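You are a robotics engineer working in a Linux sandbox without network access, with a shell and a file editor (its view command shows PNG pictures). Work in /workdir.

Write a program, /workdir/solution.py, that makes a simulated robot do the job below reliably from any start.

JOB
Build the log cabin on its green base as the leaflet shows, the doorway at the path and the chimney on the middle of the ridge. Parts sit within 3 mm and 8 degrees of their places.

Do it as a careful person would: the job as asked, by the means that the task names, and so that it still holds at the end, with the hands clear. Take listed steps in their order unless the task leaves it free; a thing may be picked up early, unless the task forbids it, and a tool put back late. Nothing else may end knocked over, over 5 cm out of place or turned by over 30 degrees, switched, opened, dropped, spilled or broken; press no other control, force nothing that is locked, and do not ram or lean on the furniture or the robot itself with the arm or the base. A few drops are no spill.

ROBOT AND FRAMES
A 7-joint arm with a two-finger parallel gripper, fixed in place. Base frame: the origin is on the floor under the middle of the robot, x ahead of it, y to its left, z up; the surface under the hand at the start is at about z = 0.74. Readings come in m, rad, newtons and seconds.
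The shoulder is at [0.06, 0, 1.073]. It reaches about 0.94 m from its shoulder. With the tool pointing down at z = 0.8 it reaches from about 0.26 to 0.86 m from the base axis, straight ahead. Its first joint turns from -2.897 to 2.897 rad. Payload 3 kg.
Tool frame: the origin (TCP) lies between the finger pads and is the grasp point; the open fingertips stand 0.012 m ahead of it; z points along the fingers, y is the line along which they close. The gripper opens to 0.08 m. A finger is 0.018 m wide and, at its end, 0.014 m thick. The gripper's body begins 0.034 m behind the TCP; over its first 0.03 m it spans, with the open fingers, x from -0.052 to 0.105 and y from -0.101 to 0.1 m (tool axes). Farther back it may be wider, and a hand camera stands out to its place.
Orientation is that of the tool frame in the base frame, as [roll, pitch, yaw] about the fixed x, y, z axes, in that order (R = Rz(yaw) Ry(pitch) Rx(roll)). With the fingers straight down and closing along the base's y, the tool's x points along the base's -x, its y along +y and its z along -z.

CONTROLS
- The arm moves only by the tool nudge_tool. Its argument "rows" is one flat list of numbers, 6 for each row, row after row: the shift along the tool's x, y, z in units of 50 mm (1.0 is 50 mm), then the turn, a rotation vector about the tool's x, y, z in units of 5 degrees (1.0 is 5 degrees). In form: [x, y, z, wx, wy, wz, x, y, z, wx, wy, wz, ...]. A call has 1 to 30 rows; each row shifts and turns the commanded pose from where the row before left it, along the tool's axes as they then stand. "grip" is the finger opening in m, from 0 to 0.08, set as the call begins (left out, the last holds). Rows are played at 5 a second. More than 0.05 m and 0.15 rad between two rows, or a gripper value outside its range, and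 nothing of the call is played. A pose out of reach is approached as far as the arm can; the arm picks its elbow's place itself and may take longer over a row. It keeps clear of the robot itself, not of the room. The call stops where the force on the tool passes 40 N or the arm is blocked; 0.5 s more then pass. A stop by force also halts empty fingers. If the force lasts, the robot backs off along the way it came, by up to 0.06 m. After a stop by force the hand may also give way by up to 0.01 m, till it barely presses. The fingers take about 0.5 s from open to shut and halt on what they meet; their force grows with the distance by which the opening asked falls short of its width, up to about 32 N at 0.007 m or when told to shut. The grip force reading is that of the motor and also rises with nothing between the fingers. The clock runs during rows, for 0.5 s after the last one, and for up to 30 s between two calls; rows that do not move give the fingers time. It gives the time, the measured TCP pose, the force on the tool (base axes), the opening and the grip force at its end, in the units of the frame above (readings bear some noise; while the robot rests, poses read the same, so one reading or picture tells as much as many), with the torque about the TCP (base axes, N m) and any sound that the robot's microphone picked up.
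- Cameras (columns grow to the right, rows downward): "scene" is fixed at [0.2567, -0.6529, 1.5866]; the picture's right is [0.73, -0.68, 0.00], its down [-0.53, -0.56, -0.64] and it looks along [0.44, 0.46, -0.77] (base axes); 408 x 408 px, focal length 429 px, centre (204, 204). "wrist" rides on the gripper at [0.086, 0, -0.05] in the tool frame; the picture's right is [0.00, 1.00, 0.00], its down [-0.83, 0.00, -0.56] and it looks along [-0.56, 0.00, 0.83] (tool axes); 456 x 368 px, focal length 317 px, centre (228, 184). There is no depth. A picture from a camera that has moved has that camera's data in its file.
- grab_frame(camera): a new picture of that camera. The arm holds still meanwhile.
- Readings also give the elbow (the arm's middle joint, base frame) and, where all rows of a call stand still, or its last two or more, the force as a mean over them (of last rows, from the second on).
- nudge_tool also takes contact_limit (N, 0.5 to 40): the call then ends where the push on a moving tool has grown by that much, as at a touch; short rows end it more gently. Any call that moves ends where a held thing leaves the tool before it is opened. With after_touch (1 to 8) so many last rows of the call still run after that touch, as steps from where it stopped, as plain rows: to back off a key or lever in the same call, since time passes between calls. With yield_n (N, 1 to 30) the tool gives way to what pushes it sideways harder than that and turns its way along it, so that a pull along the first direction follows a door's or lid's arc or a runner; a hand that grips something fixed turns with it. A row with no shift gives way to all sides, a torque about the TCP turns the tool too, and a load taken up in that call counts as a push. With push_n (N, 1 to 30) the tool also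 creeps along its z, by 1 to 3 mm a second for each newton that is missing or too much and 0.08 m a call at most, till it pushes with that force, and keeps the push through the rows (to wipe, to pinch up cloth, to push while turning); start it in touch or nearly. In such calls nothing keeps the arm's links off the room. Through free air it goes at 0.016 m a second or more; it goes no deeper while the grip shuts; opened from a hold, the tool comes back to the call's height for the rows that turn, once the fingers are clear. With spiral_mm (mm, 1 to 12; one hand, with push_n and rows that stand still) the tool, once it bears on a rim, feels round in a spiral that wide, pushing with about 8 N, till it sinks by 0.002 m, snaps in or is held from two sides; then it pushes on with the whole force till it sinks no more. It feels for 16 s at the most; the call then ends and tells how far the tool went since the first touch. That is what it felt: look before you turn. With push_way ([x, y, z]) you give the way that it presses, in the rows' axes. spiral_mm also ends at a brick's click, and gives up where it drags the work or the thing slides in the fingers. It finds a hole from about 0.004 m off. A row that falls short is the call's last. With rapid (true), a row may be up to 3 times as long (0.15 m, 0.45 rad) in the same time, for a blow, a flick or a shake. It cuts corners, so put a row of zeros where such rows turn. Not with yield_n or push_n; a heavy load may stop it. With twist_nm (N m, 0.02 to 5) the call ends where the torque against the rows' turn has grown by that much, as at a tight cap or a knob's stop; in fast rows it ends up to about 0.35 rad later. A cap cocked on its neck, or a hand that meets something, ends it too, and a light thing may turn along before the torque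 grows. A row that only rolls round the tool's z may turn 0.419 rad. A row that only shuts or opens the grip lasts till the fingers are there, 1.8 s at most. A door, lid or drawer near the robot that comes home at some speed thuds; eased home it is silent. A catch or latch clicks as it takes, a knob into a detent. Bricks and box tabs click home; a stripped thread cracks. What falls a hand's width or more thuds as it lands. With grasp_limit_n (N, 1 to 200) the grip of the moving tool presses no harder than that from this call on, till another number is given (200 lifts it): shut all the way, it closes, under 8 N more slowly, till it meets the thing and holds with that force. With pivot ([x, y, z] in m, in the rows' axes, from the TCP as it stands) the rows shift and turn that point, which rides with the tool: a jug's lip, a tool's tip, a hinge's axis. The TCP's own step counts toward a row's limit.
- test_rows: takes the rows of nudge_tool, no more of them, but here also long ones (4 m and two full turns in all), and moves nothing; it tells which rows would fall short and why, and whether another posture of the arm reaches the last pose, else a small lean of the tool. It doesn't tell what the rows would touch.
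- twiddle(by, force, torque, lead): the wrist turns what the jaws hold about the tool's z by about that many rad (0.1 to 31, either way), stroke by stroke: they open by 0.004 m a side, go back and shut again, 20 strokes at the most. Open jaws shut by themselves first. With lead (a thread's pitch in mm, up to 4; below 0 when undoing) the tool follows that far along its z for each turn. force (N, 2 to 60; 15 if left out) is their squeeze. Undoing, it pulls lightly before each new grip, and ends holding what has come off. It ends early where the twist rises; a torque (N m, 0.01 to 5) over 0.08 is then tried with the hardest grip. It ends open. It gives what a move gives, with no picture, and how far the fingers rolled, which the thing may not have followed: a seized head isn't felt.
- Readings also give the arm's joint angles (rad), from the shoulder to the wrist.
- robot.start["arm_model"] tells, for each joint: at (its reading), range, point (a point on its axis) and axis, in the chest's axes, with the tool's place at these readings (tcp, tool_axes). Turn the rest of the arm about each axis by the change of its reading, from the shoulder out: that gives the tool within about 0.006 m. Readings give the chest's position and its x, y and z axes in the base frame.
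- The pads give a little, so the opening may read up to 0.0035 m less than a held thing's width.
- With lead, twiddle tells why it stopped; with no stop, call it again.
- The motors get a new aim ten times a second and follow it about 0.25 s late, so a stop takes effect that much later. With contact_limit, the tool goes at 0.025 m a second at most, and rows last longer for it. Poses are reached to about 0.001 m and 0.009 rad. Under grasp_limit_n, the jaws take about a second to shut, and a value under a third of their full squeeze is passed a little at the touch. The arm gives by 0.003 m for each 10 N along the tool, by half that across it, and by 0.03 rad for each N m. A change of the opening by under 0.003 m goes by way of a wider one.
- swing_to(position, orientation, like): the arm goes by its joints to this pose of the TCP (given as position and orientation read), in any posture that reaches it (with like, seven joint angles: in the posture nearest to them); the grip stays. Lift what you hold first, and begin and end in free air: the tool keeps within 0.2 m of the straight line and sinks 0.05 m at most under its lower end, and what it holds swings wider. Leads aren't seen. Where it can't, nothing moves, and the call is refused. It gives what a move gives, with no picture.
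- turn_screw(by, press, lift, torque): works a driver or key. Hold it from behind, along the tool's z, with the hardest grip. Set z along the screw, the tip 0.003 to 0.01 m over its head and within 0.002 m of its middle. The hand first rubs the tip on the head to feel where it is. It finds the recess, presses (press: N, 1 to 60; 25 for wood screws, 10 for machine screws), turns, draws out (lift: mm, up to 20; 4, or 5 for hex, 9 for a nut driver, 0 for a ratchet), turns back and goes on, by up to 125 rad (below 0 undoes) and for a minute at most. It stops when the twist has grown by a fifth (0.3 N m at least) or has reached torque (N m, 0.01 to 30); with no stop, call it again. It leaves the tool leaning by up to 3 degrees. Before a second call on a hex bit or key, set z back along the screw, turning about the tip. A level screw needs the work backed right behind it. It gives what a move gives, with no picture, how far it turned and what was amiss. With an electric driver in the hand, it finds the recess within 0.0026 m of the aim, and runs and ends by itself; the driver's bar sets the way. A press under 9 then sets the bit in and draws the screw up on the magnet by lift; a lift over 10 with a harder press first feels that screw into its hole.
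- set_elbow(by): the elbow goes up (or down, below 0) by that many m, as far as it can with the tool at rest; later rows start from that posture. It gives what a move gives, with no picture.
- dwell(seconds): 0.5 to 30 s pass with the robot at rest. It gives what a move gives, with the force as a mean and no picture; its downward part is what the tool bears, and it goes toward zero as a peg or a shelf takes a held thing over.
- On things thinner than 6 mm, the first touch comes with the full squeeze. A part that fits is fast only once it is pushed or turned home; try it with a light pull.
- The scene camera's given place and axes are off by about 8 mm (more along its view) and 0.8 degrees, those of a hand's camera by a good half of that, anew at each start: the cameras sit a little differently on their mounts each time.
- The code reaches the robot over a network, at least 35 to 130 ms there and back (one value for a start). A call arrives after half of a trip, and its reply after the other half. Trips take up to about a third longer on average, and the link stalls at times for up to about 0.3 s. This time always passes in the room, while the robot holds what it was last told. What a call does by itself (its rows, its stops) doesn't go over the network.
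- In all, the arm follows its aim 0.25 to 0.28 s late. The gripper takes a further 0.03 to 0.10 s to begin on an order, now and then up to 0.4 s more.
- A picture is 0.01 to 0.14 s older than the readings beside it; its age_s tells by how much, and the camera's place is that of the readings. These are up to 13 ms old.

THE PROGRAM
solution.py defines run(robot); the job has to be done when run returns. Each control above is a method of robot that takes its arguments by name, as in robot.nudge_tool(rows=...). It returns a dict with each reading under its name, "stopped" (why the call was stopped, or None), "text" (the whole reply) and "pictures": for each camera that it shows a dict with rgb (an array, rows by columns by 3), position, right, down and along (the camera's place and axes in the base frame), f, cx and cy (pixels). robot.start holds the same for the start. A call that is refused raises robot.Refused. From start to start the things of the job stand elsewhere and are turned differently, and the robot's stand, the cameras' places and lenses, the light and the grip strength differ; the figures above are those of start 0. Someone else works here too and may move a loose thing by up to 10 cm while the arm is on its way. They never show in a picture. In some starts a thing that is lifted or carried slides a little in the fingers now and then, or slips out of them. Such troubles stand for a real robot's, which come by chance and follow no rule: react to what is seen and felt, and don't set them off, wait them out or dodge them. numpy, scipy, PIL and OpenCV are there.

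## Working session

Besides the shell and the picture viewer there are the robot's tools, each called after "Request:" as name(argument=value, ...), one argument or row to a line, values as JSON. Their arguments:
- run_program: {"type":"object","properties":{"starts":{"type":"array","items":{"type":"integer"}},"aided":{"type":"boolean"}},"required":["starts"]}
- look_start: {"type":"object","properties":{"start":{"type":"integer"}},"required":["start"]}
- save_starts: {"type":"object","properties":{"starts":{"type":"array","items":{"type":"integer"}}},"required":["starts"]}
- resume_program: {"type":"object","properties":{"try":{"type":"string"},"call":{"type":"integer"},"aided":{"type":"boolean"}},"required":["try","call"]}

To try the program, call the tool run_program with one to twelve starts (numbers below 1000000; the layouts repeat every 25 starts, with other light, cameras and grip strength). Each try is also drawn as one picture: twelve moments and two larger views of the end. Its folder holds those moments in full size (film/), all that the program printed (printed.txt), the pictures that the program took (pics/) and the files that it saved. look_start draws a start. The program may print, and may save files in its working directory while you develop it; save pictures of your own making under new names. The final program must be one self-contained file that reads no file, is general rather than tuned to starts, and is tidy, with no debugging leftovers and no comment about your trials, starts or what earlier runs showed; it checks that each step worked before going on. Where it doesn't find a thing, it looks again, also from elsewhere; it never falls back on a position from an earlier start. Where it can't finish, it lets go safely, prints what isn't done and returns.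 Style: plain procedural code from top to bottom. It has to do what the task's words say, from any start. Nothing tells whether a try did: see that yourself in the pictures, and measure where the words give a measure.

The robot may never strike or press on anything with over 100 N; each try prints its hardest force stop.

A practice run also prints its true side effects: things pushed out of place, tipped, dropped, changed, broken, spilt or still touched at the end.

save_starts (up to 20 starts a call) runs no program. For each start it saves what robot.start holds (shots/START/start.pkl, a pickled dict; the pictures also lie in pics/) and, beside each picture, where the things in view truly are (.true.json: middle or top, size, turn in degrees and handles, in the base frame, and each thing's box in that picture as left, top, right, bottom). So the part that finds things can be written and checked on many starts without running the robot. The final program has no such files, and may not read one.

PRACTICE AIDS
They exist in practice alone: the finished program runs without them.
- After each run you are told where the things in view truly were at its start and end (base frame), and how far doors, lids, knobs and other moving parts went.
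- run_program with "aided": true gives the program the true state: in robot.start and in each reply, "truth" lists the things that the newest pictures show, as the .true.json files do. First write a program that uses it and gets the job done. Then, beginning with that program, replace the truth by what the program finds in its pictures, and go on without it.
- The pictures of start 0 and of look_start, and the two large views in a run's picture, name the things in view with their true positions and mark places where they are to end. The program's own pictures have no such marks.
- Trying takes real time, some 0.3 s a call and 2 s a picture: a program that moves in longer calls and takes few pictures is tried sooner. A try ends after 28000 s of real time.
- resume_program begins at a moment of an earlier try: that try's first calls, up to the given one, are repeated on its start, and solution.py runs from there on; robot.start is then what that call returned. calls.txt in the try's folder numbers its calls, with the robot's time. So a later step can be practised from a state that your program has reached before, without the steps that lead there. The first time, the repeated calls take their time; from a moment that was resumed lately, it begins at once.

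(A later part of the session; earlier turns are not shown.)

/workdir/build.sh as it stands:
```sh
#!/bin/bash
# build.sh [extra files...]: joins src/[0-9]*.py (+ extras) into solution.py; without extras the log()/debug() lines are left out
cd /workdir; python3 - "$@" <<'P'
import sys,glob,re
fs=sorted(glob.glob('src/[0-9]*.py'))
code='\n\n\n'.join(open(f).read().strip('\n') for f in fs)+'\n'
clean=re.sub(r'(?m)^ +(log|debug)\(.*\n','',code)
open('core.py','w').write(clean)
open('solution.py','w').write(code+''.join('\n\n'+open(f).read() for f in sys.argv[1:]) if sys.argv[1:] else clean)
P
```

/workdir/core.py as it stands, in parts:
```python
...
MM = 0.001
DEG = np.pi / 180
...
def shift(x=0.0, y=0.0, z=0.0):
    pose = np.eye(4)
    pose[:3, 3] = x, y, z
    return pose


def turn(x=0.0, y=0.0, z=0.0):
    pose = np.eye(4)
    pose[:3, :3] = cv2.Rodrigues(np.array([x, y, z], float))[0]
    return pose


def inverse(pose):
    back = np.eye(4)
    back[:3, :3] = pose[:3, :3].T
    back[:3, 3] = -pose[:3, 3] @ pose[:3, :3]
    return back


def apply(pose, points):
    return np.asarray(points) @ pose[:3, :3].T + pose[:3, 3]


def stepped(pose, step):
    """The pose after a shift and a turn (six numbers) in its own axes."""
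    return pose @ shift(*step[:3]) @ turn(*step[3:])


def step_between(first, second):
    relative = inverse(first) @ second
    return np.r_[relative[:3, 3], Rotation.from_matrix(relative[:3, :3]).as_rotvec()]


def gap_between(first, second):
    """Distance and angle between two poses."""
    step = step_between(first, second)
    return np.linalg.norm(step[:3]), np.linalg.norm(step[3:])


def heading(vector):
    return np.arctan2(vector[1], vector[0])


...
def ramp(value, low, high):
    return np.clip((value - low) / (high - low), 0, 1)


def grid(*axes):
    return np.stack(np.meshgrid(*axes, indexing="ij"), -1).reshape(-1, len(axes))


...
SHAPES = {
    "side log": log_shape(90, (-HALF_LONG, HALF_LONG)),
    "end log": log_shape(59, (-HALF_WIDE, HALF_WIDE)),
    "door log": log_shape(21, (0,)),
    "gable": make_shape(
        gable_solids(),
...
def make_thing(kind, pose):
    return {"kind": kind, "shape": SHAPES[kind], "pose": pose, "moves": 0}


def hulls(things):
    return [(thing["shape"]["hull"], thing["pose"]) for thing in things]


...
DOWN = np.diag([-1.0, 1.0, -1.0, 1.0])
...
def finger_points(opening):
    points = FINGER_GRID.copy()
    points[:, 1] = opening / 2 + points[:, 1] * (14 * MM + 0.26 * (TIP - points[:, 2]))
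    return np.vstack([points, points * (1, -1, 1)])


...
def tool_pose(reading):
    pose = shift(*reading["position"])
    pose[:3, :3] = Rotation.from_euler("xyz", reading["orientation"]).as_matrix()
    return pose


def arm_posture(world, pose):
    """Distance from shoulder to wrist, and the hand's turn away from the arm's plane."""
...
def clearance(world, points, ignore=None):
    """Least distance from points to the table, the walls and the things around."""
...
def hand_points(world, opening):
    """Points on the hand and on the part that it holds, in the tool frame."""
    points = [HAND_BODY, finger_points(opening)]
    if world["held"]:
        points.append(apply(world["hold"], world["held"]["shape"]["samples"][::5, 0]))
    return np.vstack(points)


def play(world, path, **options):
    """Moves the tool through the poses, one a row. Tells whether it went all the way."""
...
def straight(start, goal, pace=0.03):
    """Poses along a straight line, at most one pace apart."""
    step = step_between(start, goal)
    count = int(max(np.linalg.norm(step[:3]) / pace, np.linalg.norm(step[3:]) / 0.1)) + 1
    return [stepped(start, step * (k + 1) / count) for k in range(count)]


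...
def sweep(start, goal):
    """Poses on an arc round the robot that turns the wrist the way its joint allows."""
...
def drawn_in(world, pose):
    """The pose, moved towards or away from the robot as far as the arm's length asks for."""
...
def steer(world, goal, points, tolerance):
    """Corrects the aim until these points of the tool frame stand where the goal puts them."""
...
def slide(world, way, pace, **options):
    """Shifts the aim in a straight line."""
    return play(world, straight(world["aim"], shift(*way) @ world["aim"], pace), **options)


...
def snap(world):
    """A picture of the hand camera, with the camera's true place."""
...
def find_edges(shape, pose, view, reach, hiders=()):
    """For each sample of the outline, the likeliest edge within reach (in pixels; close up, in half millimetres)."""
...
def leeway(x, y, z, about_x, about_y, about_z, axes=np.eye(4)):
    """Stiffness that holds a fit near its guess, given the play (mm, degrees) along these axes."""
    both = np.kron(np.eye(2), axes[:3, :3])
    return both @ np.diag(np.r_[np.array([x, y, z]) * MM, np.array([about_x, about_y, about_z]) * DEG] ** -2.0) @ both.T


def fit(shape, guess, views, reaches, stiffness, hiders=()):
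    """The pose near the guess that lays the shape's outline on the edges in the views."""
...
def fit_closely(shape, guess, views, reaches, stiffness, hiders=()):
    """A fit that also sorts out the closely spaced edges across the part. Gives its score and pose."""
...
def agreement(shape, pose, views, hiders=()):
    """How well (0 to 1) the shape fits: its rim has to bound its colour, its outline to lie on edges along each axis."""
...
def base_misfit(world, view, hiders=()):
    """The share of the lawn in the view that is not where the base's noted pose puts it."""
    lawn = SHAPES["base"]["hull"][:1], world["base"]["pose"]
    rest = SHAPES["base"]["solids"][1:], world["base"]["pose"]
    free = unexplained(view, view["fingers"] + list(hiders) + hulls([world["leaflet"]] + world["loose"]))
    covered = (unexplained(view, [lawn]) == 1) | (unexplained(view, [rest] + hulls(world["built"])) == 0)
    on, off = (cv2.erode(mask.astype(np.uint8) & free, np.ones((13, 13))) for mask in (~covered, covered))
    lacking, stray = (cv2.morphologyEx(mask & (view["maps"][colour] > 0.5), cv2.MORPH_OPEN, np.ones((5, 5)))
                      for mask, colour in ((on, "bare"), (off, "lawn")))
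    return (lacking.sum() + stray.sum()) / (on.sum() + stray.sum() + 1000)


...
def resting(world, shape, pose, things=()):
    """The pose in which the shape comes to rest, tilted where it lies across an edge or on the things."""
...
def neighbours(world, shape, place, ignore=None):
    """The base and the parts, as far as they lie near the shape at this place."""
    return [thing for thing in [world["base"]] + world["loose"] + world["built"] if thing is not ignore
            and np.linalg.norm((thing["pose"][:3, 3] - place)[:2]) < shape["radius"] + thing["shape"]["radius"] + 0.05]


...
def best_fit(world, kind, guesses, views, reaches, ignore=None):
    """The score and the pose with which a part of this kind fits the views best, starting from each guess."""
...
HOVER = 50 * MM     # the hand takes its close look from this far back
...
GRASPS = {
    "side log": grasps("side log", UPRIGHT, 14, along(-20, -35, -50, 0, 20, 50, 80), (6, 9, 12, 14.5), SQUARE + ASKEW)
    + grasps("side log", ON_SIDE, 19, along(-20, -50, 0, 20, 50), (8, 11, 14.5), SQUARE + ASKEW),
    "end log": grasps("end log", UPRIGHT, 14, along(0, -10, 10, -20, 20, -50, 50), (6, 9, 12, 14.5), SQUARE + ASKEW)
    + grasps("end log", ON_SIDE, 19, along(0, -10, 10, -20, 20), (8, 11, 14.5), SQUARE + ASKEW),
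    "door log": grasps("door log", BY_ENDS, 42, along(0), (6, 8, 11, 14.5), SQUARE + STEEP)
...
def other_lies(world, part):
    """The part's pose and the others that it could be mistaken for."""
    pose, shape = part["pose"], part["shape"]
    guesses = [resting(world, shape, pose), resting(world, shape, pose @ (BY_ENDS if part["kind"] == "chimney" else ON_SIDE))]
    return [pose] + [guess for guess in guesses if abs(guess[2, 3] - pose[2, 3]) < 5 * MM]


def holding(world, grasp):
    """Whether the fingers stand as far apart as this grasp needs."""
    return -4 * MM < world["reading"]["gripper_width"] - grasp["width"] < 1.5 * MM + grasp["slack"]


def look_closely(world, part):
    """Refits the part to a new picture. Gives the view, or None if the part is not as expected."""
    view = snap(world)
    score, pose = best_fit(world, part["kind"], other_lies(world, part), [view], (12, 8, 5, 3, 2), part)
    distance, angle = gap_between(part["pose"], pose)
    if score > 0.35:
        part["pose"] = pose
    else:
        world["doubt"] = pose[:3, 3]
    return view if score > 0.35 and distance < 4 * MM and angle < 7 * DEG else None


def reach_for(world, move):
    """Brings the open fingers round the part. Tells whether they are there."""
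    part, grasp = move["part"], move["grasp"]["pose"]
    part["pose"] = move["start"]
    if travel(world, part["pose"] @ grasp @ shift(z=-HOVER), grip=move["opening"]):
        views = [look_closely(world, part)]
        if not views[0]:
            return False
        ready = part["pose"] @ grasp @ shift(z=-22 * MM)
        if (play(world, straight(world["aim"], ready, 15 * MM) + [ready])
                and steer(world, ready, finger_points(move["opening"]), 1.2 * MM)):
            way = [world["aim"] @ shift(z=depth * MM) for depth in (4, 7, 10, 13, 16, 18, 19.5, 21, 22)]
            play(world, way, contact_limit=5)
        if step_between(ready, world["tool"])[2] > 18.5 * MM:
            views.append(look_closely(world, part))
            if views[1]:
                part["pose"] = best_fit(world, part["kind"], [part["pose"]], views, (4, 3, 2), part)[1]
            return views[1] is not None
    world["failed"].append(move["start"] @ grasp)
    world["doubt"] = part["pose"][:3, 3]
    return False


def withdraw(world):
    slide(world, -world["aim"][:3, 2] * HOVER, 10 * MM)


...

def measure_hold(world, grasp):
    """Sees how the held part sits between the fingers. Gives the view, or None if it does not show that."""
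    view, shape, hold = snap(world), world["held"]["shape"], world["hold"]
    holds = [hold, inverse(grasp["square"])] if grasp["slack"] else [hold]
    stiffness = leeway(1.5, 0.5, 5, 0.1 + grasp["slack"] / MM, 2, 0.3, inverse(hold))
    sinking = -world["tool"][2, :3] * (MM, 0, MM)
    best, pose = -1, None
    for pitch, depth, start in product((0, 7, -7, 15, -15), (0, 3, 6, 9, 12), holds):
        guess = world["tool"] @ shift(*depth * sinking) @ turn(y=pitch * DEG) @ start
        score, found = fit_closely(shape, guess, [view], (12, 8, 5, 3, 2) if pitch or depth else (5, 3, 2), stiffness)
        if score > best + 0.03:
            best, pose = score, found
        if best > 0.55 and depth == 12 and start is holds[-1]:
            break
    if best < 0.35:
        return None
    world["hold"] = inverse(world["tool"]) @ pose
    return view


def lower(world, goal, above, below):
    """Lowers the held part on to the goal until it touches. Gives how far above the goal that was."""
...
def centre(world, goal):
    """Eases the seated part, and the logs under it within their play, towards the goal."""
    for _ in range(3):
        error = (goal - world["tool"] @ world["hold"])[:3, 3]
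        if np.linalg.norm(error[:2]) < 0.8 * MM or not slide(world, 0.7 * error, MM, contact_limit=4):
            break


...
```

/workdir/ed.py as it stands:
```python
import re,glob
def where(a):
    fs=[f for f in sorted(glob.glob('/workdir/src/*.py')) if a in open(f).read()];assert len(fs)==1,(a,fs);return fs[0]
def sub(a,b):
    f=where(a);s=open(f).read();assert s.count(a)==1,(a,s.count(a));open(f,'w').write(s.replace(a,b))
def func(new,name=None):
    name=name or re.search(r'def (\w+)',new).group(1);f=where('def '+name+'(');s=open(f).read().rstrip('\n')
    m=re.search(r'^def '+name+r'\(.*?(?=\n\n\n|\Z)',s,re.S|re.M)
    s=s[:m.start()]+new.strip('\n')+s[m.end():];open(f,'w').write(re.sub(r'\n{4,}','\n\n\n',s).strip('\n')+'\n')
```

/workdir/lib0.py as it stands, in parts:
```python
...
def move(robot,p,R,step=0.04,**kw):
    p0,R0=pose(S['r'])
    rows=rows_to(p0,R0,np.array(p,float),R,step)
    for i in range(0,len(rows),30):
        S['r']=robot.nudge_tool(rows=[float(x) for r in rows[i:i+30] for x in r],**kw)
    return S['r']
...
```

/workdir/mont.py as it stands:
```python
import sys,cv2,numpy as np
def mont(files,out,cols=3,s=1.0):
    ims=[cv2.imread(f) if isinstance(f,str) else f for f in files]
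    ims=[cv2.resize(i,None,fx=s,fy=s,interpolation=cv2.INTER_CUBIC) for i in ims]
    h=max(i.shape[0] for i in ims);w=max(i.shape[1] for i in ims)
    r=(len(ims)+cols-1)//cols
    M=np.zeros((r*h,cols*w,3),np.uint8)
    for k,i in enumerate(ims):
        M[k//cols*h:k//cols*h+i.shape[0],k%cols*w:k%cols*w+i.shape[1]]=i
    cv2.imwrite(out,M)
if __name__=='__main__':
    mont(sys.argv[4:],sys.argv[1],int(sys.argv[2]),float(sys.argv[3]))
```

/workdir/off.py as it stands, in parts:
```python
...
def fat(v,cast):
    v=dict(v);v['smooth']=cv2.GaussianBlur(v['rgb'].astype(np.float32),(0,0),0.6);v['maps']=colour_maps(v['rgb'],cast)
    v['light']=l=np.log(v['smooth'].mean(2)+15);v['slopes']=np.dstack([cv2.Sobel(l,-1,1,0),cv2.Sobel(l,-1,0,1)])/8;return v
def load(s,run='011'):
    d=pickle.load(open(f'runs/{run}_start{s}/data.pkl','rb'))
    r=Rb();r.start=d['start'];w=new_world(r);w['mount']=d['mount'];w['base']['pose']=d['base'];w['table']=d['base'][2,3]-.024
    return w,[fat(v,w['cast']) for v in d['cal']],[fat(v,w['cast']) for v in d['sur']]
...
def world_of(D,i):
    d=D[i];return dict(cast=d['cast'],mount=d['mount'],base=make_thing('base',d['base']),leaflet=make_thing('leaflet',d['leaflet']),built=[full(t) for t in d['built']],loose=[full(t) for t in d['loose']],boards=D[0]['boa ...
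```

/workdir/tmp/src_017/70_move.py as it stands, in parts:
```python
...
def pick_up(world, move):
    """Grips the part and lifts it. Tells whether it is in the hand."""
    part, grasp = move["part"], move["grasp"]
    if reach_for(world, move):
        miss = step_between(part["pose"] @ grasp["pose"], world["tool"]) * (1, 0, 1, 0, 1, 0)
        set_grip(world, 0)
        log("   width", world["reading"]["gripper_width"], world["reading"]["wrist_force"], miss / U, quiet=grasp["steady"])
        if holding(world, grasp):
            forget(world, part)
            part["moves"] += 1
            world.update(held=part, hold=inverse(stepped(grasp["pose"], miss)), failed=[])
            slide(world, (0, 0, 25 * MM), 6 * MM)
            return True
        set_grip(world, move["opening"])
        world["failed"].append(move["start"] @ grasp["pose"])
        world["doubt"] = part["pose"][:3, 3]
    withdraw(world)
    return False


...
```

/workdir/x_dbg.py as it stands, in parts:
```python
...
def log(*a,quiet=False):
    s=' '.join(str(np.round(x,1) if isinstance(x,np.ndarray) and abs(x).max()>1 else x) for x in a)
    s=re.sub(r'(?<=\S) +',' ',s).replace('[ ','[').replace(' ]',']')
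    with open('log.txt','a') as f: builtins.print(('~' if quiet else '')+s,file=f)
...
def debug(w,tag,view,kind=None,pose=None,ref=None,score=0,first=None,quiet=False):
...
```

View /workdir/tmp/a.png

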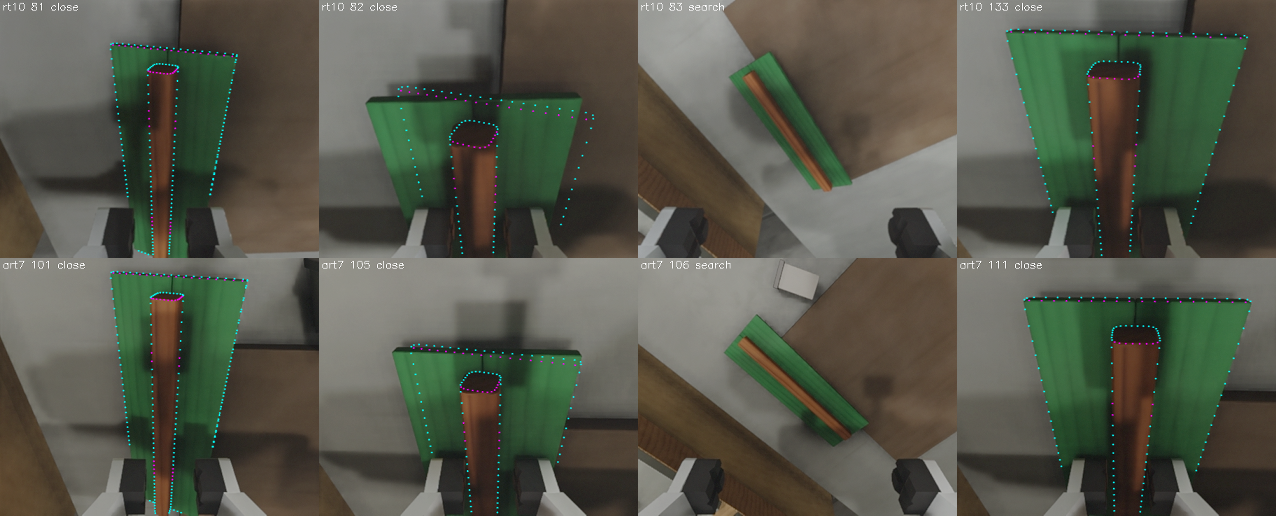

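```bash
cd /workdir; python3 - <<'EOF'
from ed import *
sub('''    on, off = (cv2.erode(mask.astype(np.uint8) & free, np.ones((13, 13))) for mask in (~covered, covered))
''','''    lit = view["light"] > np.percentile(view["light"], 80) - 0.7
    on, off = (cv2.erode(mask.astype(np.uint8) & free, np.ones((13, 13))) & lit for mask in (~covered, covered))
''')
sub('"""The share of the lawn in the view that is not where','"""The share of the well-lit lawn in the view that is not where')
func('''def route(world, goal, opening):
    """The lowest way to the goal that keeps the hand and its load clear."""
    start = world["aim"]
    points = hand_points(world, max(opening, world["reading"]["gripper_width"]))
    floor = world["table"] + (22 if world["held"] else 44) * MM
    best, best_room = None, -np.inf
    for height in start[2, 3] + np.arange(0, 0.3, 0.015):
        up, over = (drawn_in(world, shift(z=max(0, height - pose[2, 3])) @ pose) for pose in (start, goal))
        across = [drawn_in(world, pose) for pose in sweep(up, over)]
        checks = [apply(pose, points) for a, b in zip([up] + across, across) for pose in straight(a, b, 0.016)]
        room = min(min(clearance(world, check), check[:, 2].min() - floor) for check in checks)
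        if room > best_room + MM:
            best, best_room = straight(start, up) + [up] + across + [over] + straight(over, goal), room
        if room > 14 * MM:
            break
    return best


def unwind(world):
    """Brings the arm, high over the table, back into a posture with the elbow up."""
    bearing = heading(world["base"]["pose"][:3, 3])
    rest = turn(z=bearing) @ shift(0.5, 0, world["table"] + 0.38) @ DOWN
    if not play(world, route(world, rest, 0)):
        slide(world, (0, 0, rest[2, 3] - world["tool"][2, 3]), 0.03)
    if world["tool"][2, 3] > rest[2, 3] - 0.1:
        try:
            reading = world["robot"].swing_to(
                position=rest[:3, 3].tolist(), orientation=Rotation.from_matrix(rest[:3, :3]).as_euler("xyz").tolist(),
                like=[bearing, 0, 0, 2.2, 0, 1.2, -0.8])
            world.update(reading=reading, tool=tool_pose(reading), aim=tool_pose(reading))
        except world["robot"].Refused:
            log("   REFUSED swing", np.array(world["reading"]["joint angles"]))
            print("The arm keeps its posture.")
    log("   unwound", np.array(world["reading"]["joint angles"]), quiet=abs(world["reading"]["joint angles"][2]) < 0.9)


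def travel(world, goal, **options):
    """Goes to the goal, unwinding the arm where that is needed. Tells whether it got there."""
    if not world["held"] and abs(world["reading"]["joint angles"][0] - heading(world["tool"][:3, 3])) > 1.5:
        unwind(world)
    if play(world, route(world, goal, options.get("grip", 0)), **options):
        return True
    log("   SHORT", np.array(world["reading"]["joint angles"]), world["tool"][:3, 3] / MM, np.array(arm_posture(world, world["tool"])), world["reading"]["text"][-150:].replace("\\n", " "))
    if world["reading"]["stopped"]:
        return False
    unwind(world)
    return play(world, route(world, goal, options.get("grip", 0)), **options)
''','travel')
func('''def look_closely(world, part):
    """Refits the part to a new picture. Tells whether it lies as expected."""
    view, shape = snap(world), part["shape"]
    score, pose = best_fit(world, part["kind"], other_lies(world, part), [view], (12, 8, 5, 3, 2), part)
    settled = resting(world, shape, pose)
    if abs(apply(settled, shape["corners"]) - apply(pose, shape["corners"])).max() < 3 * MM:
        pose = fit(shape, settled, [view], (5, 3, 2), leeway(5, 5, 0.1, 0.1, 0.1, 5, inverse(settled)),
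                   hulls(neighbours(world, shape, pose[:3, 3], part)))
    debug(world, "close", view, part["kind"], pose, part["pose"], score)
    distance, angle = gap_between(part["pose"], pose)
    if score > 0.45:
        part["pose"] = pose
    else:
        world["doubt"] = pose[:3, 3]
    return score > 0.45 and distance < 4 * MM and angle < 7 * DEG


def still_there(world, part):
    """Whether a new picture shows the part where it was seen last."""
    view = snap(world)
    score, pose = best_fit(world, part["kind"], [part["pose"]], [view], (4, 2), part)
    debug(world, "close", view, part["kind"], pose, part["pose"], score)
    return score > (0.7 if part["shape"]["radius"] > 0.05 else 0.5) and gap_between(part["pose"], pose)[0] < 3 * MM


def approach(world, goal, opening):
    """Lowers the open fingers to the goal, gently. Tells whether nothing was in their way."""
    ready = goal @ shift(z=-22 * MM)
    if play(world, straight(world["aim"], ready, 15 * MM) + [ready]) and steer(world, ready, finger_points(opening), 1.2 * MM):
        play(world, [world["aim"] @ shift(z=depth * MM) for depth in (4, 7, 10, 13, 16, 18, 19.5, 21, 22)], contact_limit=5)
    return gap_between(goal, world["tool"])[0] < 3.7 * MM
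''','look_closely')
func('''def reach_for(world, move):
    """Brings the open fingers round the part. Tells whether they are there."""
    part, grasp = move["part"], move["grasp"]
    part["pose"] = move["start"]
    free = travel(world, part["pose"] @ grasp["pose"] @ shift(z=-HOVER), grip=move["opening"])
    for second_time in (False, True):
        if free and not look_closely(world, part):
            return False
        if not free or not approach(world, part["pose"] @ grasp["pose"], move["opening"]):
            break
        if second_time or grasp["slack"] or still_there(world, part):
            return True
        withdraw(world)
    log("   blocked", step_between(part["pose"] @ grasp["pose"], world["tool"]) / U, world["reading"]["wrist_force"], (world["reading"]["stopped"] or "")[:40])
    world["failed"].append(move["start"] @ grasp["pose"])
    world["doubt"] = part["pose"][:3, 3]
    return False
''')
func('''def measure_hold(world, grasp):
    """Sees how the held part sits between the fingers; it may have sunk or tipped. Gives the view and the fit's score."""
    view, shape, hold = snap(world), world["held"]["shape"], world["hold"]
    holds = [hold, inverse(grasp["square"])] if grasp["slack"] else [hold]
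    stiffness = leeway(0.12 if grasp["steady"] else 1.5, 0.5, 5, 0.1 + grasp["slack"] / MM, 2, 0.3, inverse(hold))
    sinking = -world["tool"][2, :3] * (MM, 0, MM)
    best, pose = -1, None
    for pitch, depth, start in product((0, 7, -7, 15, -15), (0, 3, 6, 9, 12), holds):
        guess = world["tool"] @ shift(*depth * sinking) @ shift(z=8 * MM) @ turn(y=pitch * DEG) @ shift(z=-8 * MM) @ start
        score, found = fit_closely(shape, guess, [view], (8, 5, 3, 2) if pitch or depth else (4, 3, 2), stiffness)
        if score > best + 0.05:
            best, pose = score, found
        if best > 0.6 and depth == 12 and start is holds[-1]:
            break
    debug(world, "hold", view, world["held"]["kind"], pose, world["tool"] @ hold, best)
    if best > 0.4:
        world["hold"] = inverse(world["tool"]) @ pose
    return view, best
''')
func('''def likeliest_offset(misses):
    """Where the notches most likely mesh, given the offsets at which they did not."""
    offsets = grid(np.linspace(-3, 3, 13), np.linspace(-3, 3, 13)) * MM
    chances = np.exp(-0.5 * (offsets ** 2).sum(1) / (1.1 * MM) ** 2)
    for miss in misses:
        chances *= 1 - 0.7 * ramp(abs(offsets - miss).max(1), 1.6 * MM, 0.4 * MM)
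    return offsets[np.argmax(chances)]


def seat(world, grasp, goal):
    """Sets the held part into its place on the cabin. Tells whether it has sunk in there."""
    part, misses = world["held"], []
    if part["kind"] == "roof panel":
        # Set down a little way up the slope, it clears the gables' lips and then slides down to them.
        goal = goal @ shift(y=3 * MM * np.sign(goal[2, 1]))
    while len(misses) < 14 and holding(world, grasp):
        view, score = measure_hold(world, grasp)
        if score < 0.3 and not misses or base_misfit(world, view, [(part["shape"]["hull"], world["tool"] @ world["hold"])]) > 0.12:
            return False
        height = lower(world, goal @ shift(*likeliest_offset(misses)), 7 * MM, 4 * MM)
        if height < -3 * MM or height > 12 * MM or not holding(world, grasp):
            return False
        if height < 2.3 * MM:
            centre(world, shift(z=height + 0.3 * MM) @ goal)
            return True
        misses.append(step_between(shift(z=height) @ goal, world["tool"] @ world["hold"])[:2])
        slide(world, (0, 0, 4 * MM), 4 * MM)
    return False
''','seat')
EOF
./build.sh x_dbg.py; cat > tmp/u8.py <<'EOF'
import sys; sys.path.insert(0,'/workdir')
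from off import *
import core
E=pickle.load(open('tmp/close17.pkl','rb'));R={}
for a,b,c in zip(E,E[1:],E[2:]):
    if b['near'] and c['tag']=='hold' and c['i']==b['i']+1:
        kind=a['part']['kind'];w=world_of([a],0)
        part=min(w['loose'],key=lambda t:np.linalg.norm((t['pose']-a['ref'])[:3,3]));part['pose']=a['ref']
        core.snap=lambda w:fat(a['view'],a['cast']);look_closely(w,part)
        g=min(GRASPS[kind],key=lambda g:np.linalg.norm(step_between(part['pose']@g['pose'],b['view']['tool'])/U))
        miss=step_between(part['pose']@g['pose'],b['view']['tool'])*(1,0,1,0,1,0);h=inverse(stepped(g['pose'],miss))
        w.update(held=part,hold=h,tool=c['view']['tool']);core.snap=lambda w:fat(c['view'],c['cast']);v,s=measure_hold(w,g)
        d=step_between(inverse(h),inverse(w['hold']))/U;old=inverse(w['tool'])@c['part']['pose'];R.setdefault(kind,[]).append(np.r_[s,d[[0,2,4]],(w['hold']-old)[[0,2],3]/MM])
        if abs(d[[0,2]]).max()>1.5 or abs(d[4])>2 or s<.5 or (c['run'],c['i']) in((1,43),(7,7),(1,3),(1,11),(1,25),(3,32)): print(c['run'],c['i'],kind,R[kind][-1])
for k,r in R.items(): print(k,np.median(r,0),np.median(abs(r-np.median(r,0)),0)*1.5)
EOF
python3 tmp/u8.py
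```

```text
1 3 door log [ 0.67  0.01  0.85 -0.12 -0.62  0.44]
1 11 door log [ 0.58  0.08 -3.15 -0.55 -1.75  1.32]
1 25 door log [ 0.68  0.03 -0.11 -0.41 -0.37  0.25]
1 43 end log [ 0.78 -0.73  1.02  0.63 -0.52 -0.06]
1 64 side log [ 0.75 -1.06  0.6  -2.13 -0.47 -4.23]
1 91 end log [ 0.73 -0.13  1.66  1.05 -0.84 -0.89]
1 97 side log [ 0.71 -0.18  1.91  1.42 -1.12 -0.72]
1 101 side log [ 0.69 -2.41 -1.08  0.22  0.41  0.25]
1 115 end log [ 0.69 -0.98 -1.78  0.52  0.25 -0.52]
1 129 side log [ 0.63  6.23 -4.4  -5.96 -5.53  4.44]
1 139 side log [ 0.73 -0.63  2.26  1.66 -0.75 -1.99]
1 147 gable [ 0.92 -1.82  1.32 -0.02  0.02  0.07]
1 151 roof panel [ 0.64  0.61 -1.72 -3.25 -0.85 -0.93]
3 3 door log [ 0.46 -0.02  0.72  0.18 -0.24  0.13]
3 7 door log [ 0.47 -0.02  0.12  0.13 -0.36  0.28]
3 16 side log [ 0.8  -0.    1.75  0.33  0.37 -1.05]
3 24 door log [ 0.43 -0.01  0.54  0.13 -0.42  0.28]
3 32 door log [ 0.46  0.01  0.85 -0.04 -0.23  0.15]
3 41 door log [ 0.41  0.01  0.92 -0.02 -0.26  0.18]
3 45 door log [ 0.45 -0.01  0.39  0.12 -0.33  0.23]
4 43 side log [ 0.68  1.5   1.3   0.12 -0.8   0.56]
4 75 roof panel [ 0.89 -0.24 -1.92 -3.3  -0.31 -0.4 ]
7 7 door log [ 0.69 -0.09  0.39  0.79 -1.33  0.78]
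7 63 end log [ 0.66 -0.46  1.68  0.98 -0.83 -0.51]
7 79 end log [ 0.63 -0.37  2.46  0.34 -0.72 -0.12]
7 95 gable [ 0.9  -0.04  1.86  0.16 -1.26 -0.11]
7 112 roof panel [ 0.89  0.08  1.91 -0.43 -0.04  0.21]
8 26 side log [ 0.78  0.03  1.69 -0.24  0.1  -0.2 ]
8 66 door log [ 0.33  0.    0.    0.   -0.75  1.59]
8 87 side log [ 0.69  0.07  1.67 -0.48 -0.08  0.07]
8 96 end log [ 0.54 -0.34  1.7   0.12 -0.64 -0.18]
10 59 side log [ 0.8  -0.17  1.71 -1.61  0.09 -0.25]
12 3 door log [  0.59   2.72  -0.49 -14.04  -1.84   1.05]
12 25 side log [ 0.75 -0.38  2.67  0.46 -0.29  0.01]
12 31 door log [ 0.43 -0.11  1.08  0.99 -0.1   0.09]
12 52 door log [ 0.4   0.    0.    0.   -0.24  1.1 ]
12 292 door log [ 0.45 -0.03 -1.79  0.21  0.26 -0.19]
door log [ 0.62 -0.03  0.26  0.21 -0.42  0.28] [0.13 0.04 0.43 0.38 0.29 0.24]
end log [ 0.71 -0.28  0.82  0.12 -0.4  -0.12] [0.11 0.28 0.71 0.56 0.36 0.4 ]
side log [ 0.72 -0.02  0.98  0.04 -0.08 -0.03] [0.06 0.07 0.67 0.52 0.34 0.57]
gable [ 0.91  0.01  0.63 -0.38 -0.26  0.77] [0.01 0.23 0.47 0.55 0.13 0.54]
roof panel [ 0.83 -0.1  -0.   -0.18 -0.04 -0.02] [0.04 0.57 0.52 0.29 0.09 0.21]
chimney [ 0.86 -0.04  0.26  0.15  0.11 -0.1 ] [0.09 0.12 0.15 0.33 0.23 0.35]
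```

```bash
cd /workdir; cat > tmp/u9.py <<'EOF'
import sys; sys.path.insert(0,'/workdir')
from off import *
import core
E=pickle.load(open('tmp/close17.pkl','rb'));H=[]
for a,b,c in zip(E,E[1:],E[2:]):
    if b['near'] and c['tag']=='hold' and c['i']==b['i']+1:
        kind=a['part']['kind'];w=world_of([a],0)
        part=min(w['loose'],key=lambda t:np.linalg.norm((t['pose']-a['ref'])[:3,3]));part['pose']=a['ref']
        core.snap=lambda w:fat(a['view'],a['cast']);look_closely(w,part)
        g=min(GRASPS[kind],key=lambda g:np.linalg.norm(step_between(part['pose']@g['pose'],b['view']['tool'])/U))
        miss=step_between(part['pose']@g['pose'],b['view']['tool'])*(1,0,1,0,1,0)
        H.append(dict(run=c['run'],i=c['i'],kind=kind,g=g,h=inverse(stepped(g['pose'],miss)),view=c['view'],cast=c['cast'],old=inverse(c['view']['tool'])@c['part']['pose']))
pickle.dump(H,open('tmp/hold17.pkl','wb'))
for c in H:
    if (c['run'],c['i']) in((1,64),(1,129),(1,151),(4,75),(7,67),(12,3),(1,139),(12,25),(1,115)):
        v=fat(c['view'],c['cast']);S=SHAPES[c['kind']];T=v['tool'];print(c['run'],c['i'],c['kind'],'old',(step_between(np.eye(4),c['old']@inverse(c['h']))/U)[[0,2,4]])
        for p in(-8,-4,0,4,8):
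            P=fit(S,T@turn(y=p*DEG)@c['h'],[v],(12,8,5,3,2,2),leeway(.7,.5,5,.1,5,.3,inverse(c['h'])));e=find_edges(S,P,v,2)
            print('   ',(step_between(np.eye(4),inverse(T)@P@inverse(c['h']))/U)[[0,2,4]].round(1),round(agreement(S,P,[v]),2),end='')
        print()
EOF
python3 tmp/u9.py
```

```text
1 64 side log old [1.03 2.23 5.8 ]
    [ 0.5 -3.  -5.2] 0.36    [ 0.3 -1.3  0.7] 0.65    [0.3 0.3 3.1] 0.7    [0.8 1.6 4.8] 0.78    [0.9 2.  5.4] 0.81
1 115 end log old [ 0.64  2.33 -0.  ]
    [-0.1 -1.5 -5.1] 0.65    [ 0.1  0.1 -3.1] 0.63    [ 0.5  1.7 -0.7] 0.67    [0.7 2.4 0.2] 0.68    [0.7 3.5 3.3] 0.59
1 129 side log old [0.28 2.03 1.45]
    [-0.1 -1.6 -2.9] 0.55    [ 0.  -0.2 -1.3] 0.57    [ 0.3  0.7 -0.1] 0.6    [0.6 1.3 0.8] 0.59    [0.6 3.1 2.8] 0.61
1 139 side log old [ 1.11 -1.3   0.02]
    [ 0.8 -4.6 -5.2] 0.63    [ 0.9 -3.5 -3.2] 0.71    [ 0.9 -2.  -1.1] 0.75    [ 1.  -0.6  0.8] 0.75    [1.1 1.6 3.5] 0.72
1 151 roof panel old [0.09 2.16 4.34]
    [-0.5 -1.6 -3.3] 0.54    [-1.3  2.2  4.2] 0.63    [0.  2.2 4.4] 0.9    [0.1 2.2 4.4] 0.89    [0.1 2.2 4.5] 0.89
4 75 roof panel old [0.54 2.08 3.78]
    [ 0.3 -1.9 -4.5] 0.54    [0.2 1.5 2.5] 0.75    [0.5 2.  3.7] 0.94    [0.5 2.1 3.7] 0.94    [0.6 2.1 3.8] 0.94
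7 67 side log old [0.55 1.82 5.81]
    [ 0.2 -3.7 -3.6] 0.5    [-0.2 -2.3  0.5] 0.64    [-0.2  0.1  3.4] 0.68    [0.4 1.  4.6] 0.72    [0.6 1.3 5.2] 0.73
12 3 door log old [-0.59  0.06 13.3 ]
    [-0.1 -0.3 -7.4] 0.56    [ 0.  -0.6 -3.2] 0.51    [ 0.3 -1.  -1.9] 0.52    [ 0.1 -1.4  2. ] 0.48    [-0.6  0.1 11.9] 0.53
12 25 side log old [ 0.66 -2.75 -0.23]
    [ 0.4 -3.3 -1.3] 0.72    [ 0.4 -3.  -0.9] 0.74    [ 0.4 -2.6 -0.4] 0.76    [ 0.3 -1.3  1.2] 0.75    [ 0.3 -0.9  1.7] 0.74
```

```bash
cd /workdir; python3 - <<'EOF'
from ed import *
func('''def measure_hold(world, grasp):
    """Sees how the held part sits between the fingers; it may have sunk or tipped. Gives the view and the fit's score."""
    view, shape, hold, tool = snap(world), world["held"]["shape"], world["hold"], world["tool"]
    holds = [hold, inverse(grasp["square"])] if grasp["slack"] else [hold]
    stiffness = leeway(0.2 if grasp["steady"] else 1.5, 0.5, 5, 0.1 + grasp["slack"] / MM, 2, 0.3, inverse(hold))
    sinking = -tool[2, :3] * (MM, 0, MM)
    fits = []
    for pitch, depth, start in product((0, 6, -6, 13, -13), (0, 2.5, 5, 9), holds):
        guess = tool @ shift(*depth * sinking) @ turn(y=pitch * DEG) @ start
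        pose = fit(shape, guess, [view], (8, 5, 3, 2) if pitch or depth else (4, 3, 2), stiffness)
        fits.append((agreement(shape, pose, [view]) - 0.005 * (abs(pitch) + depth), pose))
    score, pose = max(fits, key=lambda entry: entry[0])
    debug(world, "hold", view, world["held"]["kind"], pose, tool @ hold, score)
    if score > 0.35:
        world["hold"] = inverse(tool) @ pose
    return view, score
''')
EOF
./build.sh x_dbg.py; cat > tmp/u8.py <<'EOF'
import sys; sys.path.insert(0,'/workdir')
from off import *
import core
R={};t=time.time()
for c in pickle.load(open('tmp/hold17.pkl','rb')):
    w=dict(held=make_thing(c['kind'],None),hold=c['h'],tool=c['view']['tool']);core.snap=lambda w:fat(c['view'],c['cast']);v,s=measure_hold(w,c['g'])
    d=(step_between(np.eye(4),w['hold']@inverse(c['h']))/U)[[0,2,4]];R.setdefault(c['kind'],[]).append(np.r_[s,d])
    if abs(d[0])>1 or abs(d[1:]).max()>2 or s<.42 or (c['run'],c['i']) in((1,43),(7,7)): print(c['run'],c['i'],c['kind'],R[c['kind']][-1],(step_between(np.eye(4),c['old']@inverse(c['h']))/U)[[0,2,4]])
for k,r in R.items(): print(k,np.median(r,0),np.median(abs(r-np.median(r,0)),0)*1.5)
print(time.time()-t)
EOF
python3 tmp/u8.py
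```

```text
1 11 door log [0.54 0.   3.18 0.33] [1.06 1.87 6.86]
1 19 door log [0.62 0.06 0.3  5.67] [ 1.17  0.13 -0.24]
1 43 end log [ 0.71  0.2  -0.93 -0.95] [ 1.14 -0.95  0.29]
1 64 side log [0.65 0.36 1.9  5.17] [1.03 2.23 5.8 ]
1 87 door log [ 0.66  0.18  0.11 -5.7 ] [ 0.88 -1.23 -0.07]
1 101 side log [ 0.52  0.26 -2.49 -5.73] [ 2.04  0.96 -0.56]
1 115 end log [ 0.64  0.12  2.64 -0.43] [ 0.64  2.33 -0.  ]
1 147 gable [0.86 0.47 1.27 3.7 ] [ 1.8  -1.39  0.05]
1 151 roof panel [0.85 0.12 2.27 4.57] [0.09 2.16 4.34]
1 181 roof panel [ 0.82  2.39 -0.56 -0.09] [ 2.39 -0.55 -0.08]
3 41 door log [ 0.43 -0.02 -0.16 -5.8 ] [ 0.26 -1.11 -0.03]
3 80 end log [0.55 0.37 2.4  4.85] [ 0.46 -0.35  0.39]
4 25 door log [ 0.61 -0.11  0.56 -5.42] [ 0.48 -0.35 -0.17]
4 75 roof panel [0.91 0.57 2.13 3.86] [0.54 2.08 3.78]
4 87 roof panel [ 0.81 -1.16 -1.24  0.4 ] [-1.14 -1.25  0.44]
7 7 door log [ 0.7   0.11 -0.4  -0.79] [ 1.47 -1.17 -1.17]
7 67 side log [0.68 0.3  1.67 5.29] [0.55 1.82 5.81]
7 124 chimney [ 0.81 -0.15 -0.49 -5.78] [-1.19  1.32 -0.92]
8 34 door log [ 0.65  0.16  0.23 -5.51] [ 1.12 -1.11 -0.6 ]
8 66 door log [ 0.32 -0.    0.    0.  ] [ 0.63 -1.91  1.35]
8 79 door log [ 0.7   0.23  0.16 -5.69] [ 1.   -0.2  -6.78]
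10 15 side log [0.72 0.41 2.45 3.85] [ 0.7  -0.85 -0.18]
10 23 door log [ 0.61 -0.16  1.04 -5.42] [ 0.85 -0.04 -1.21]
12 25 side log [ 0.74  0.11 -2.1  -0.11] [ 0.66 -2.75 -0.23]
12 31 door log [ 0.41  0.08 -1.06 -0.65] [ 0.3  -1.16 -1.5 ]
12 52 door log [ 0.4   0.02 -0.91 -0.13] [ 0.44 -1.08 -1.48]
12 292 door log [ 0.4   0.01  1.75 -0.05] [-0.17  1.99 -0.63]
door log [ 0.61  0.03 -0.22 -0.42] [0.13 0.04 0.49 0.48]
end log [ 0.7   0.08 -0.71 -0.07] [0.11 0.07 0.68 0.46]
side log [ 0.71  0.03 -0.97  0.05] [0.06 0.11 0.65 0.55]
gable [ 0.89  0.03 -0.5   0.73] [0.03 0.03 0.83 0.63]
roof panel [ 0.8   0.1  -0.01  0.15] [0.07 0.18 0.5  0.24]
chimney [ 0.86  0.05 -0.32 -0.19] [0.06 0.15 0.15 0.57]
26.02015733718872
```

```bash
cd /workdir; python3 - <<'EOF'
from ed import *
func('''def measure_hold(world, grasp):
    """Sees how the held part sits between the fingers, where its weight may have made it sink and tip.

    Gives the view and the score of the fit.
    """
    view, shape, hold, tool = snap(world), world["held"]["shape"], world["hold"], world["tool"]
    holds = [hold, inverse(grasp["square"])] if grasp["slack"] else [hold]
    stiffness = leeway(0.45 if grasp["steady"] else 1.5, 0.5, 5, 0.1 + grasp["slack"] / MM, 2, 0.3, inverse(hold))
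    down = -tool[2, :3] * (1, 0, 1)
    tipping = np.clip(np.cross(hold[:3, 3], down)[1] / (12 * MM), -1, 1)
    fits = []
    for pitch, depth, start in product((0, 6, 13, 22), (0, 2.5, 5, 9), holds):
        guess = tool @ shift(*depth * MM * down) @ turn(y=tipping * pitch * DEG) @ start
        pose = fit(shape, guess, [view], (8, 5, 3, 2) if pitch or depth else (4, 3, 2), stiffness)
        fits.append((agreement(shape, pose, [view]) - 0.005 * (pitch + depth), pose))
    score, pose = max(fits, key=lambda entry: entry[0])
    debug(world, "hold", view, world["held"]["kind"], pose, tool @ hold, score)
    if score > 0.35:
        world["hold"] = inverse(tool) @ pose
    return view, score
''')
sub('''        log("   width", world["reading"]["gripper_width"], world["reading"]["wrist_force"], miss / U, quiet=grasp["steady"])''','''        log("   width", world["reading"]["gripper_width"], world["reading"]["wrist_force"], (miss / U)[[0, 2]], (step_between(part["pose"] @ grasp["pose"], world["tool"]) / U)[[0, 2]], quiet=holding(world, grasp))''')
EOF
./build.sh x_dbg.py; python3 tmp/u8.py; /usr/bin/time -v python3 fake.py 8 2>&1 | grep -E 'Maximum res|Elapsed|built|Not|CRASH|calls'; cat fake.py | head -70
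```

```text
1 11 door log [0.54 0.03 3.16 0.33] [1.06 1.87 6.86]
1 43 end log [ 0.76  0.51 -0.77 -0.43] [ 1.14 -0.95  0.29]
1 64 side log [0.75 0.74 1.85 5.12] [1.03 2.23 5.8 ]
1 101 side log [0.47 0.66 4.83 5.1 ] [ 2.04  0.96 -0.56]
1 115 end log [ 0.66  0.29  2.58 -0.24] [ 0.64  2.33 -0.  ]
1 147 gable [ 0.62 -0.07  4.31  2.04] [ 1.8  -1.39  0.05]
1 151 roof panel [ 0.86 -0.03  2.01  4.02] [0.09 2.16 4.34]
1 181 roof panel [ 0.82  2.39 -0.56 -0.09] [ 2.39 -0.55 -0.08]
3 41 door log [ 0.4  -0.04 -0.89  0.02] [ 0.26 -1.11 -0.03]
4 75 roof panel [0.91 0.54 2.14 3.84] [0.54 2.08 3.78]
4 87 roof panel [ 0.81 -1.16 -1.24  0.4 ] [-1.14 -1.25  0.44]
7 7 door log [ 0.7   0.22 -0.45 -0.78] [ 1.47 -1.17 -1.17]
7 67 side log [0.69 0.4  1.7  5.41] [0.55 1.82 5.81]
7 79 end log [ 0.63  0.28 -2.09 -0.13] [ 0.99 -2.35  0.55]
7 124 chimney [ 0.81 -0.15 -0.49 -5.78] [-1.19  1.32 -0.92]
8 66 door log [ 0.26 -0.    0.    0.  ] [ 0.63 -1.91  1.35]
10 39 side log [0.65 0.67 3.55 4.35] [0.94 0.89 1.23]
12 25 side log [ 0.75  0.29 -2.41 -0.32] [ 0.66 -2.75 -0.23]
12 31 door log [ 0.41  0.08 -1.06 -0.66] [ 0.3  -1.16 -1.5 ]
12 52 door log [ 0.4   0.02 -0.91 -0.13] [ 0.44 -1.08 -1.48]
12 292 door log [ 0.4   0.01  1.75 -0.05] [-0.17  1.99 -0.63]
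door log [ 0.61  0.05 -0.3  -0.19] [0.12 0.05 0.52 0.3 ]
end log [ 0.7   0.22 -0.77  0.01] [0.09 0.13 0.57 0.37]
side log [ 0.72  0.09 -0.86  0.08] [0.05 0.23 0.54 0.52]
gable [ 0.91  0.22 -0.89  0.21] [0.02 0.26 0.52 0.4 ]
roof panel [ 0.82  0.2  -0.03  0.21] [0.06 0.37 0.46 0.28]
chimney [ 0.86  0.06 -0.32 -0.19] [0.06 0.03 0.11 0.49]
25.568901777267456
"""Kinematic stand-in for smoke tests: python3 fake.py LAYOUT [events]"""
import sys,os,pickle,time
sys.path.insert(0,'/workdir')
import numpy as np,cv2
from core import *
COL=dict(wood=(170,100,50),red=(190,45,25),green=(35,120,55),grey=(135,132,128),lawn=(115,150,65),path=(225,210,170),paper=(225,225,222),board=(105,82,62))
class Fake:
    class Refused(Exception): pass
    def __init__(s,lay,events=(),seed=0):
        d=pickle.load(open(f'/workdir/tmp/lay{lay}.pkl','rb'));s.rng=np.random.default_rng(seed)
        s.start=pickle.load(open(f'/workdir/shots/{lay}/start.pkl','rb'))
        w=new_world(s);s.w=w;s.lens=w['lens'];s.aim=s.tool=w['tool'];s.width=.08;s.t=0;s.held=None;s.calls=0
        w['base']['pose']=d['base'];w['leaflet']['pose']=d['leaflet'];w['boards']=d['boards'];w['table']=d['base'][2,3]-.024
        w['loose']=[make_thing(t['kind'],t['pose']) for t in d['loose']];s.mount=stepped(np.eye(4),s.rng.normal(size=6)*[.003,.003,.003,.005,.005,.005])
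        s.events=list(events);s.n=0;s.since=0
    def things(s): w=s.w;return [w['base'],w['leaflet']]+w['boards']+w['loose']
    def grab_frame(s,camera):
        if camera=='scene': return {'pictures':{'scene':s.start['pictures']['scene']}}
        nom=s.tool@s.lens;cam=nom@s.mount;H,W=368,456
        v,u=np.mgrid[:H,:W];rays=np.dstack([(u+.5-228)/317,(v+.5-184)/317,np.ones((H,W))])
        im=np.full((H,W,3),(112,110,105),np.float32);zb=np.full((H,W),np.inf)
        items=[(t['shape']['solids'],t['pose']) for t in s.things()]+[([dict(box(-9,9,*sorted((k*s.width*500,k*(s.width*500+14))),-34,12),colour='f') for k in(1,-1)],s.tool)]
        items.append(([box(-900,400,-700,-580,-1,.1,'wood')],s.w['leaflet']['pose']))
        for solids,pose in items:
            rel=inverse(cam)@pose;back=inverse(rel)
            for so in solids:
                c=apply(rel,so['corners'])
                if c[:,2].max()<.001: continue
                p=c[:,:2]/np.maximum(c[:,2:],.001)*317+(228,184);a=np.clip(p.min(0)-1,0,(W,H)).astype(int);b=np.clip(p.max(0)+2,0,(W,H)).astype(int)
                if (b<=a).any(): continue
                sl=np.s_[a[1]:b[1],a[0]:b[0]];r=rays[sl];pts=apply(back,r.reshape(-1,3));z=first_hit([so],back[:3,3],pts).reshape(r.shape[:2]);m=z<zb[sl]
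                if not m.any(): continue
                h=back[:3,3]+(pts[m.ravel()]-back[:3,3])*z[m][:,None];f=np.argmax(h@so['planes'][:,:3].T-so['planes'][:,3],1)
                sh=np.clip(.5+so['planes'][:,:3]@pose[:3,:3].T@[-.12,.2,.5],.2,1.1)
                im[sl][m]=sh[f][:,None]*COL.get(so['colour'],(30,30,30));zb[sl][m]=z[m]
        im=cv2.GaussianBlur(im,(0,0),.7)+s.rng.normal(size=(H,W,1))*1.0
        return {'pictures':{'wrist':dict(rgb=np.clip(im,0,255).astype(np.uint8),position=nom[:3,3],right=nom[:3,0],down=nom[:3,1],along=nom[:3,2],f=317,cx=228,cy=184)}}
    def depth(s,tool):
        pts=apply(tool,np.vstack([HAND_BODY,finger_points(s.width+.001)]+([apply(s.held[1],s.held[0]['shape']['samples'][:,0])] if s.held else [])))
        d=pts[:,2].min()-s.w['table']
        for t in s.things():
            if s.held and t is s.held[0]: continue
            l=apply(inverse(t['pose']),pts);l=l[(abs(l)<abs(t['shape']['corners']).max(0)+.001).all(1)]
            if len(l): d=min([d]+[outside(so,l).min() for so in t['shape']['solids']])
        return -d
    def test_rows(s,rows): return {'text':'every row is in reach'}
    def nudge_tool(s,rows,grip=None,contact_limit=None,**k):
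        rows=np.reshape(rows,(-1,6))*np.repeat([.05,5*DEG],3);s.calls+=1;stop=None
        if len(rows)>30 or np.linalg.norm(rows[:,:3],axis=1).max()>.05 or np.linalg.norm(rows[:,3:],axis=1).max()>.15: raise s.Refused('rows')
        if grip is not None:
            if s.held and grip>s.width:
                t=s.held[0];s.held=None;P=t['pose']
                if t['kind']=='roof panel' and P[2,3]>.82:
                    g=min((s.w['base']['pose']@STEPS[k][1] for k in(16,17)),key=lambda g:gap_between(g,P)[0]);t['pose']=P@shift(y=step_between(P,g)[1])
                elif P[2,3]<.768 and .85<abs(P[2,2])<.995: t['pose']=resting(s.w,t['shape'],shift(*P[:3,3])@turn(z=heading(P[:3,0])))
            if not s.held:
                old,s.width=s.width,grip
                for t in s.w['loose']:
                    h=inverse(s.tool)@t['pose'];l=apply(h,t['shape']['samples'][:,0]);l=l[(abs(l[:,0])<.009)&(l[:,2]<.012)&(l[:,2]>-.02)&(abs(l[:,1])<old/2+.002)]
                    if len(l) and np.ptp(l[:,1])>grip:
                        ax=np.argmax(abs(h[1,:3]));r=np.cross(h[:3,ax]*np.sign(h[1,ax]),(0,1,0))
                        if np.linalg.norm(r)<.25: h=turn(*r)@h;l=apply(turn(*r),l)
                        s.held=[t,shift(y=-(l[:,1].max()+l[:,1].min())/2)@h];s.width=np.ptp(l[:,1])-.001;s.n+=1;s.since=0;break
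        d0=max(s.depth(s.tool),0);err=s.rng.normal(size=6)*[.0003,.0003,.0002,.001,.001,.003]
        for r in rows:
            aim=stepped(s.aim,r);s.t+=.2;s.since+=1
            if s.depth(stepped(aim,err))>d0+.0004:
                stop='stopped: force'
                if contact_limit is None: print('FAKE: COLLISION at',round(s.t),aim[:3,3])
                break
```

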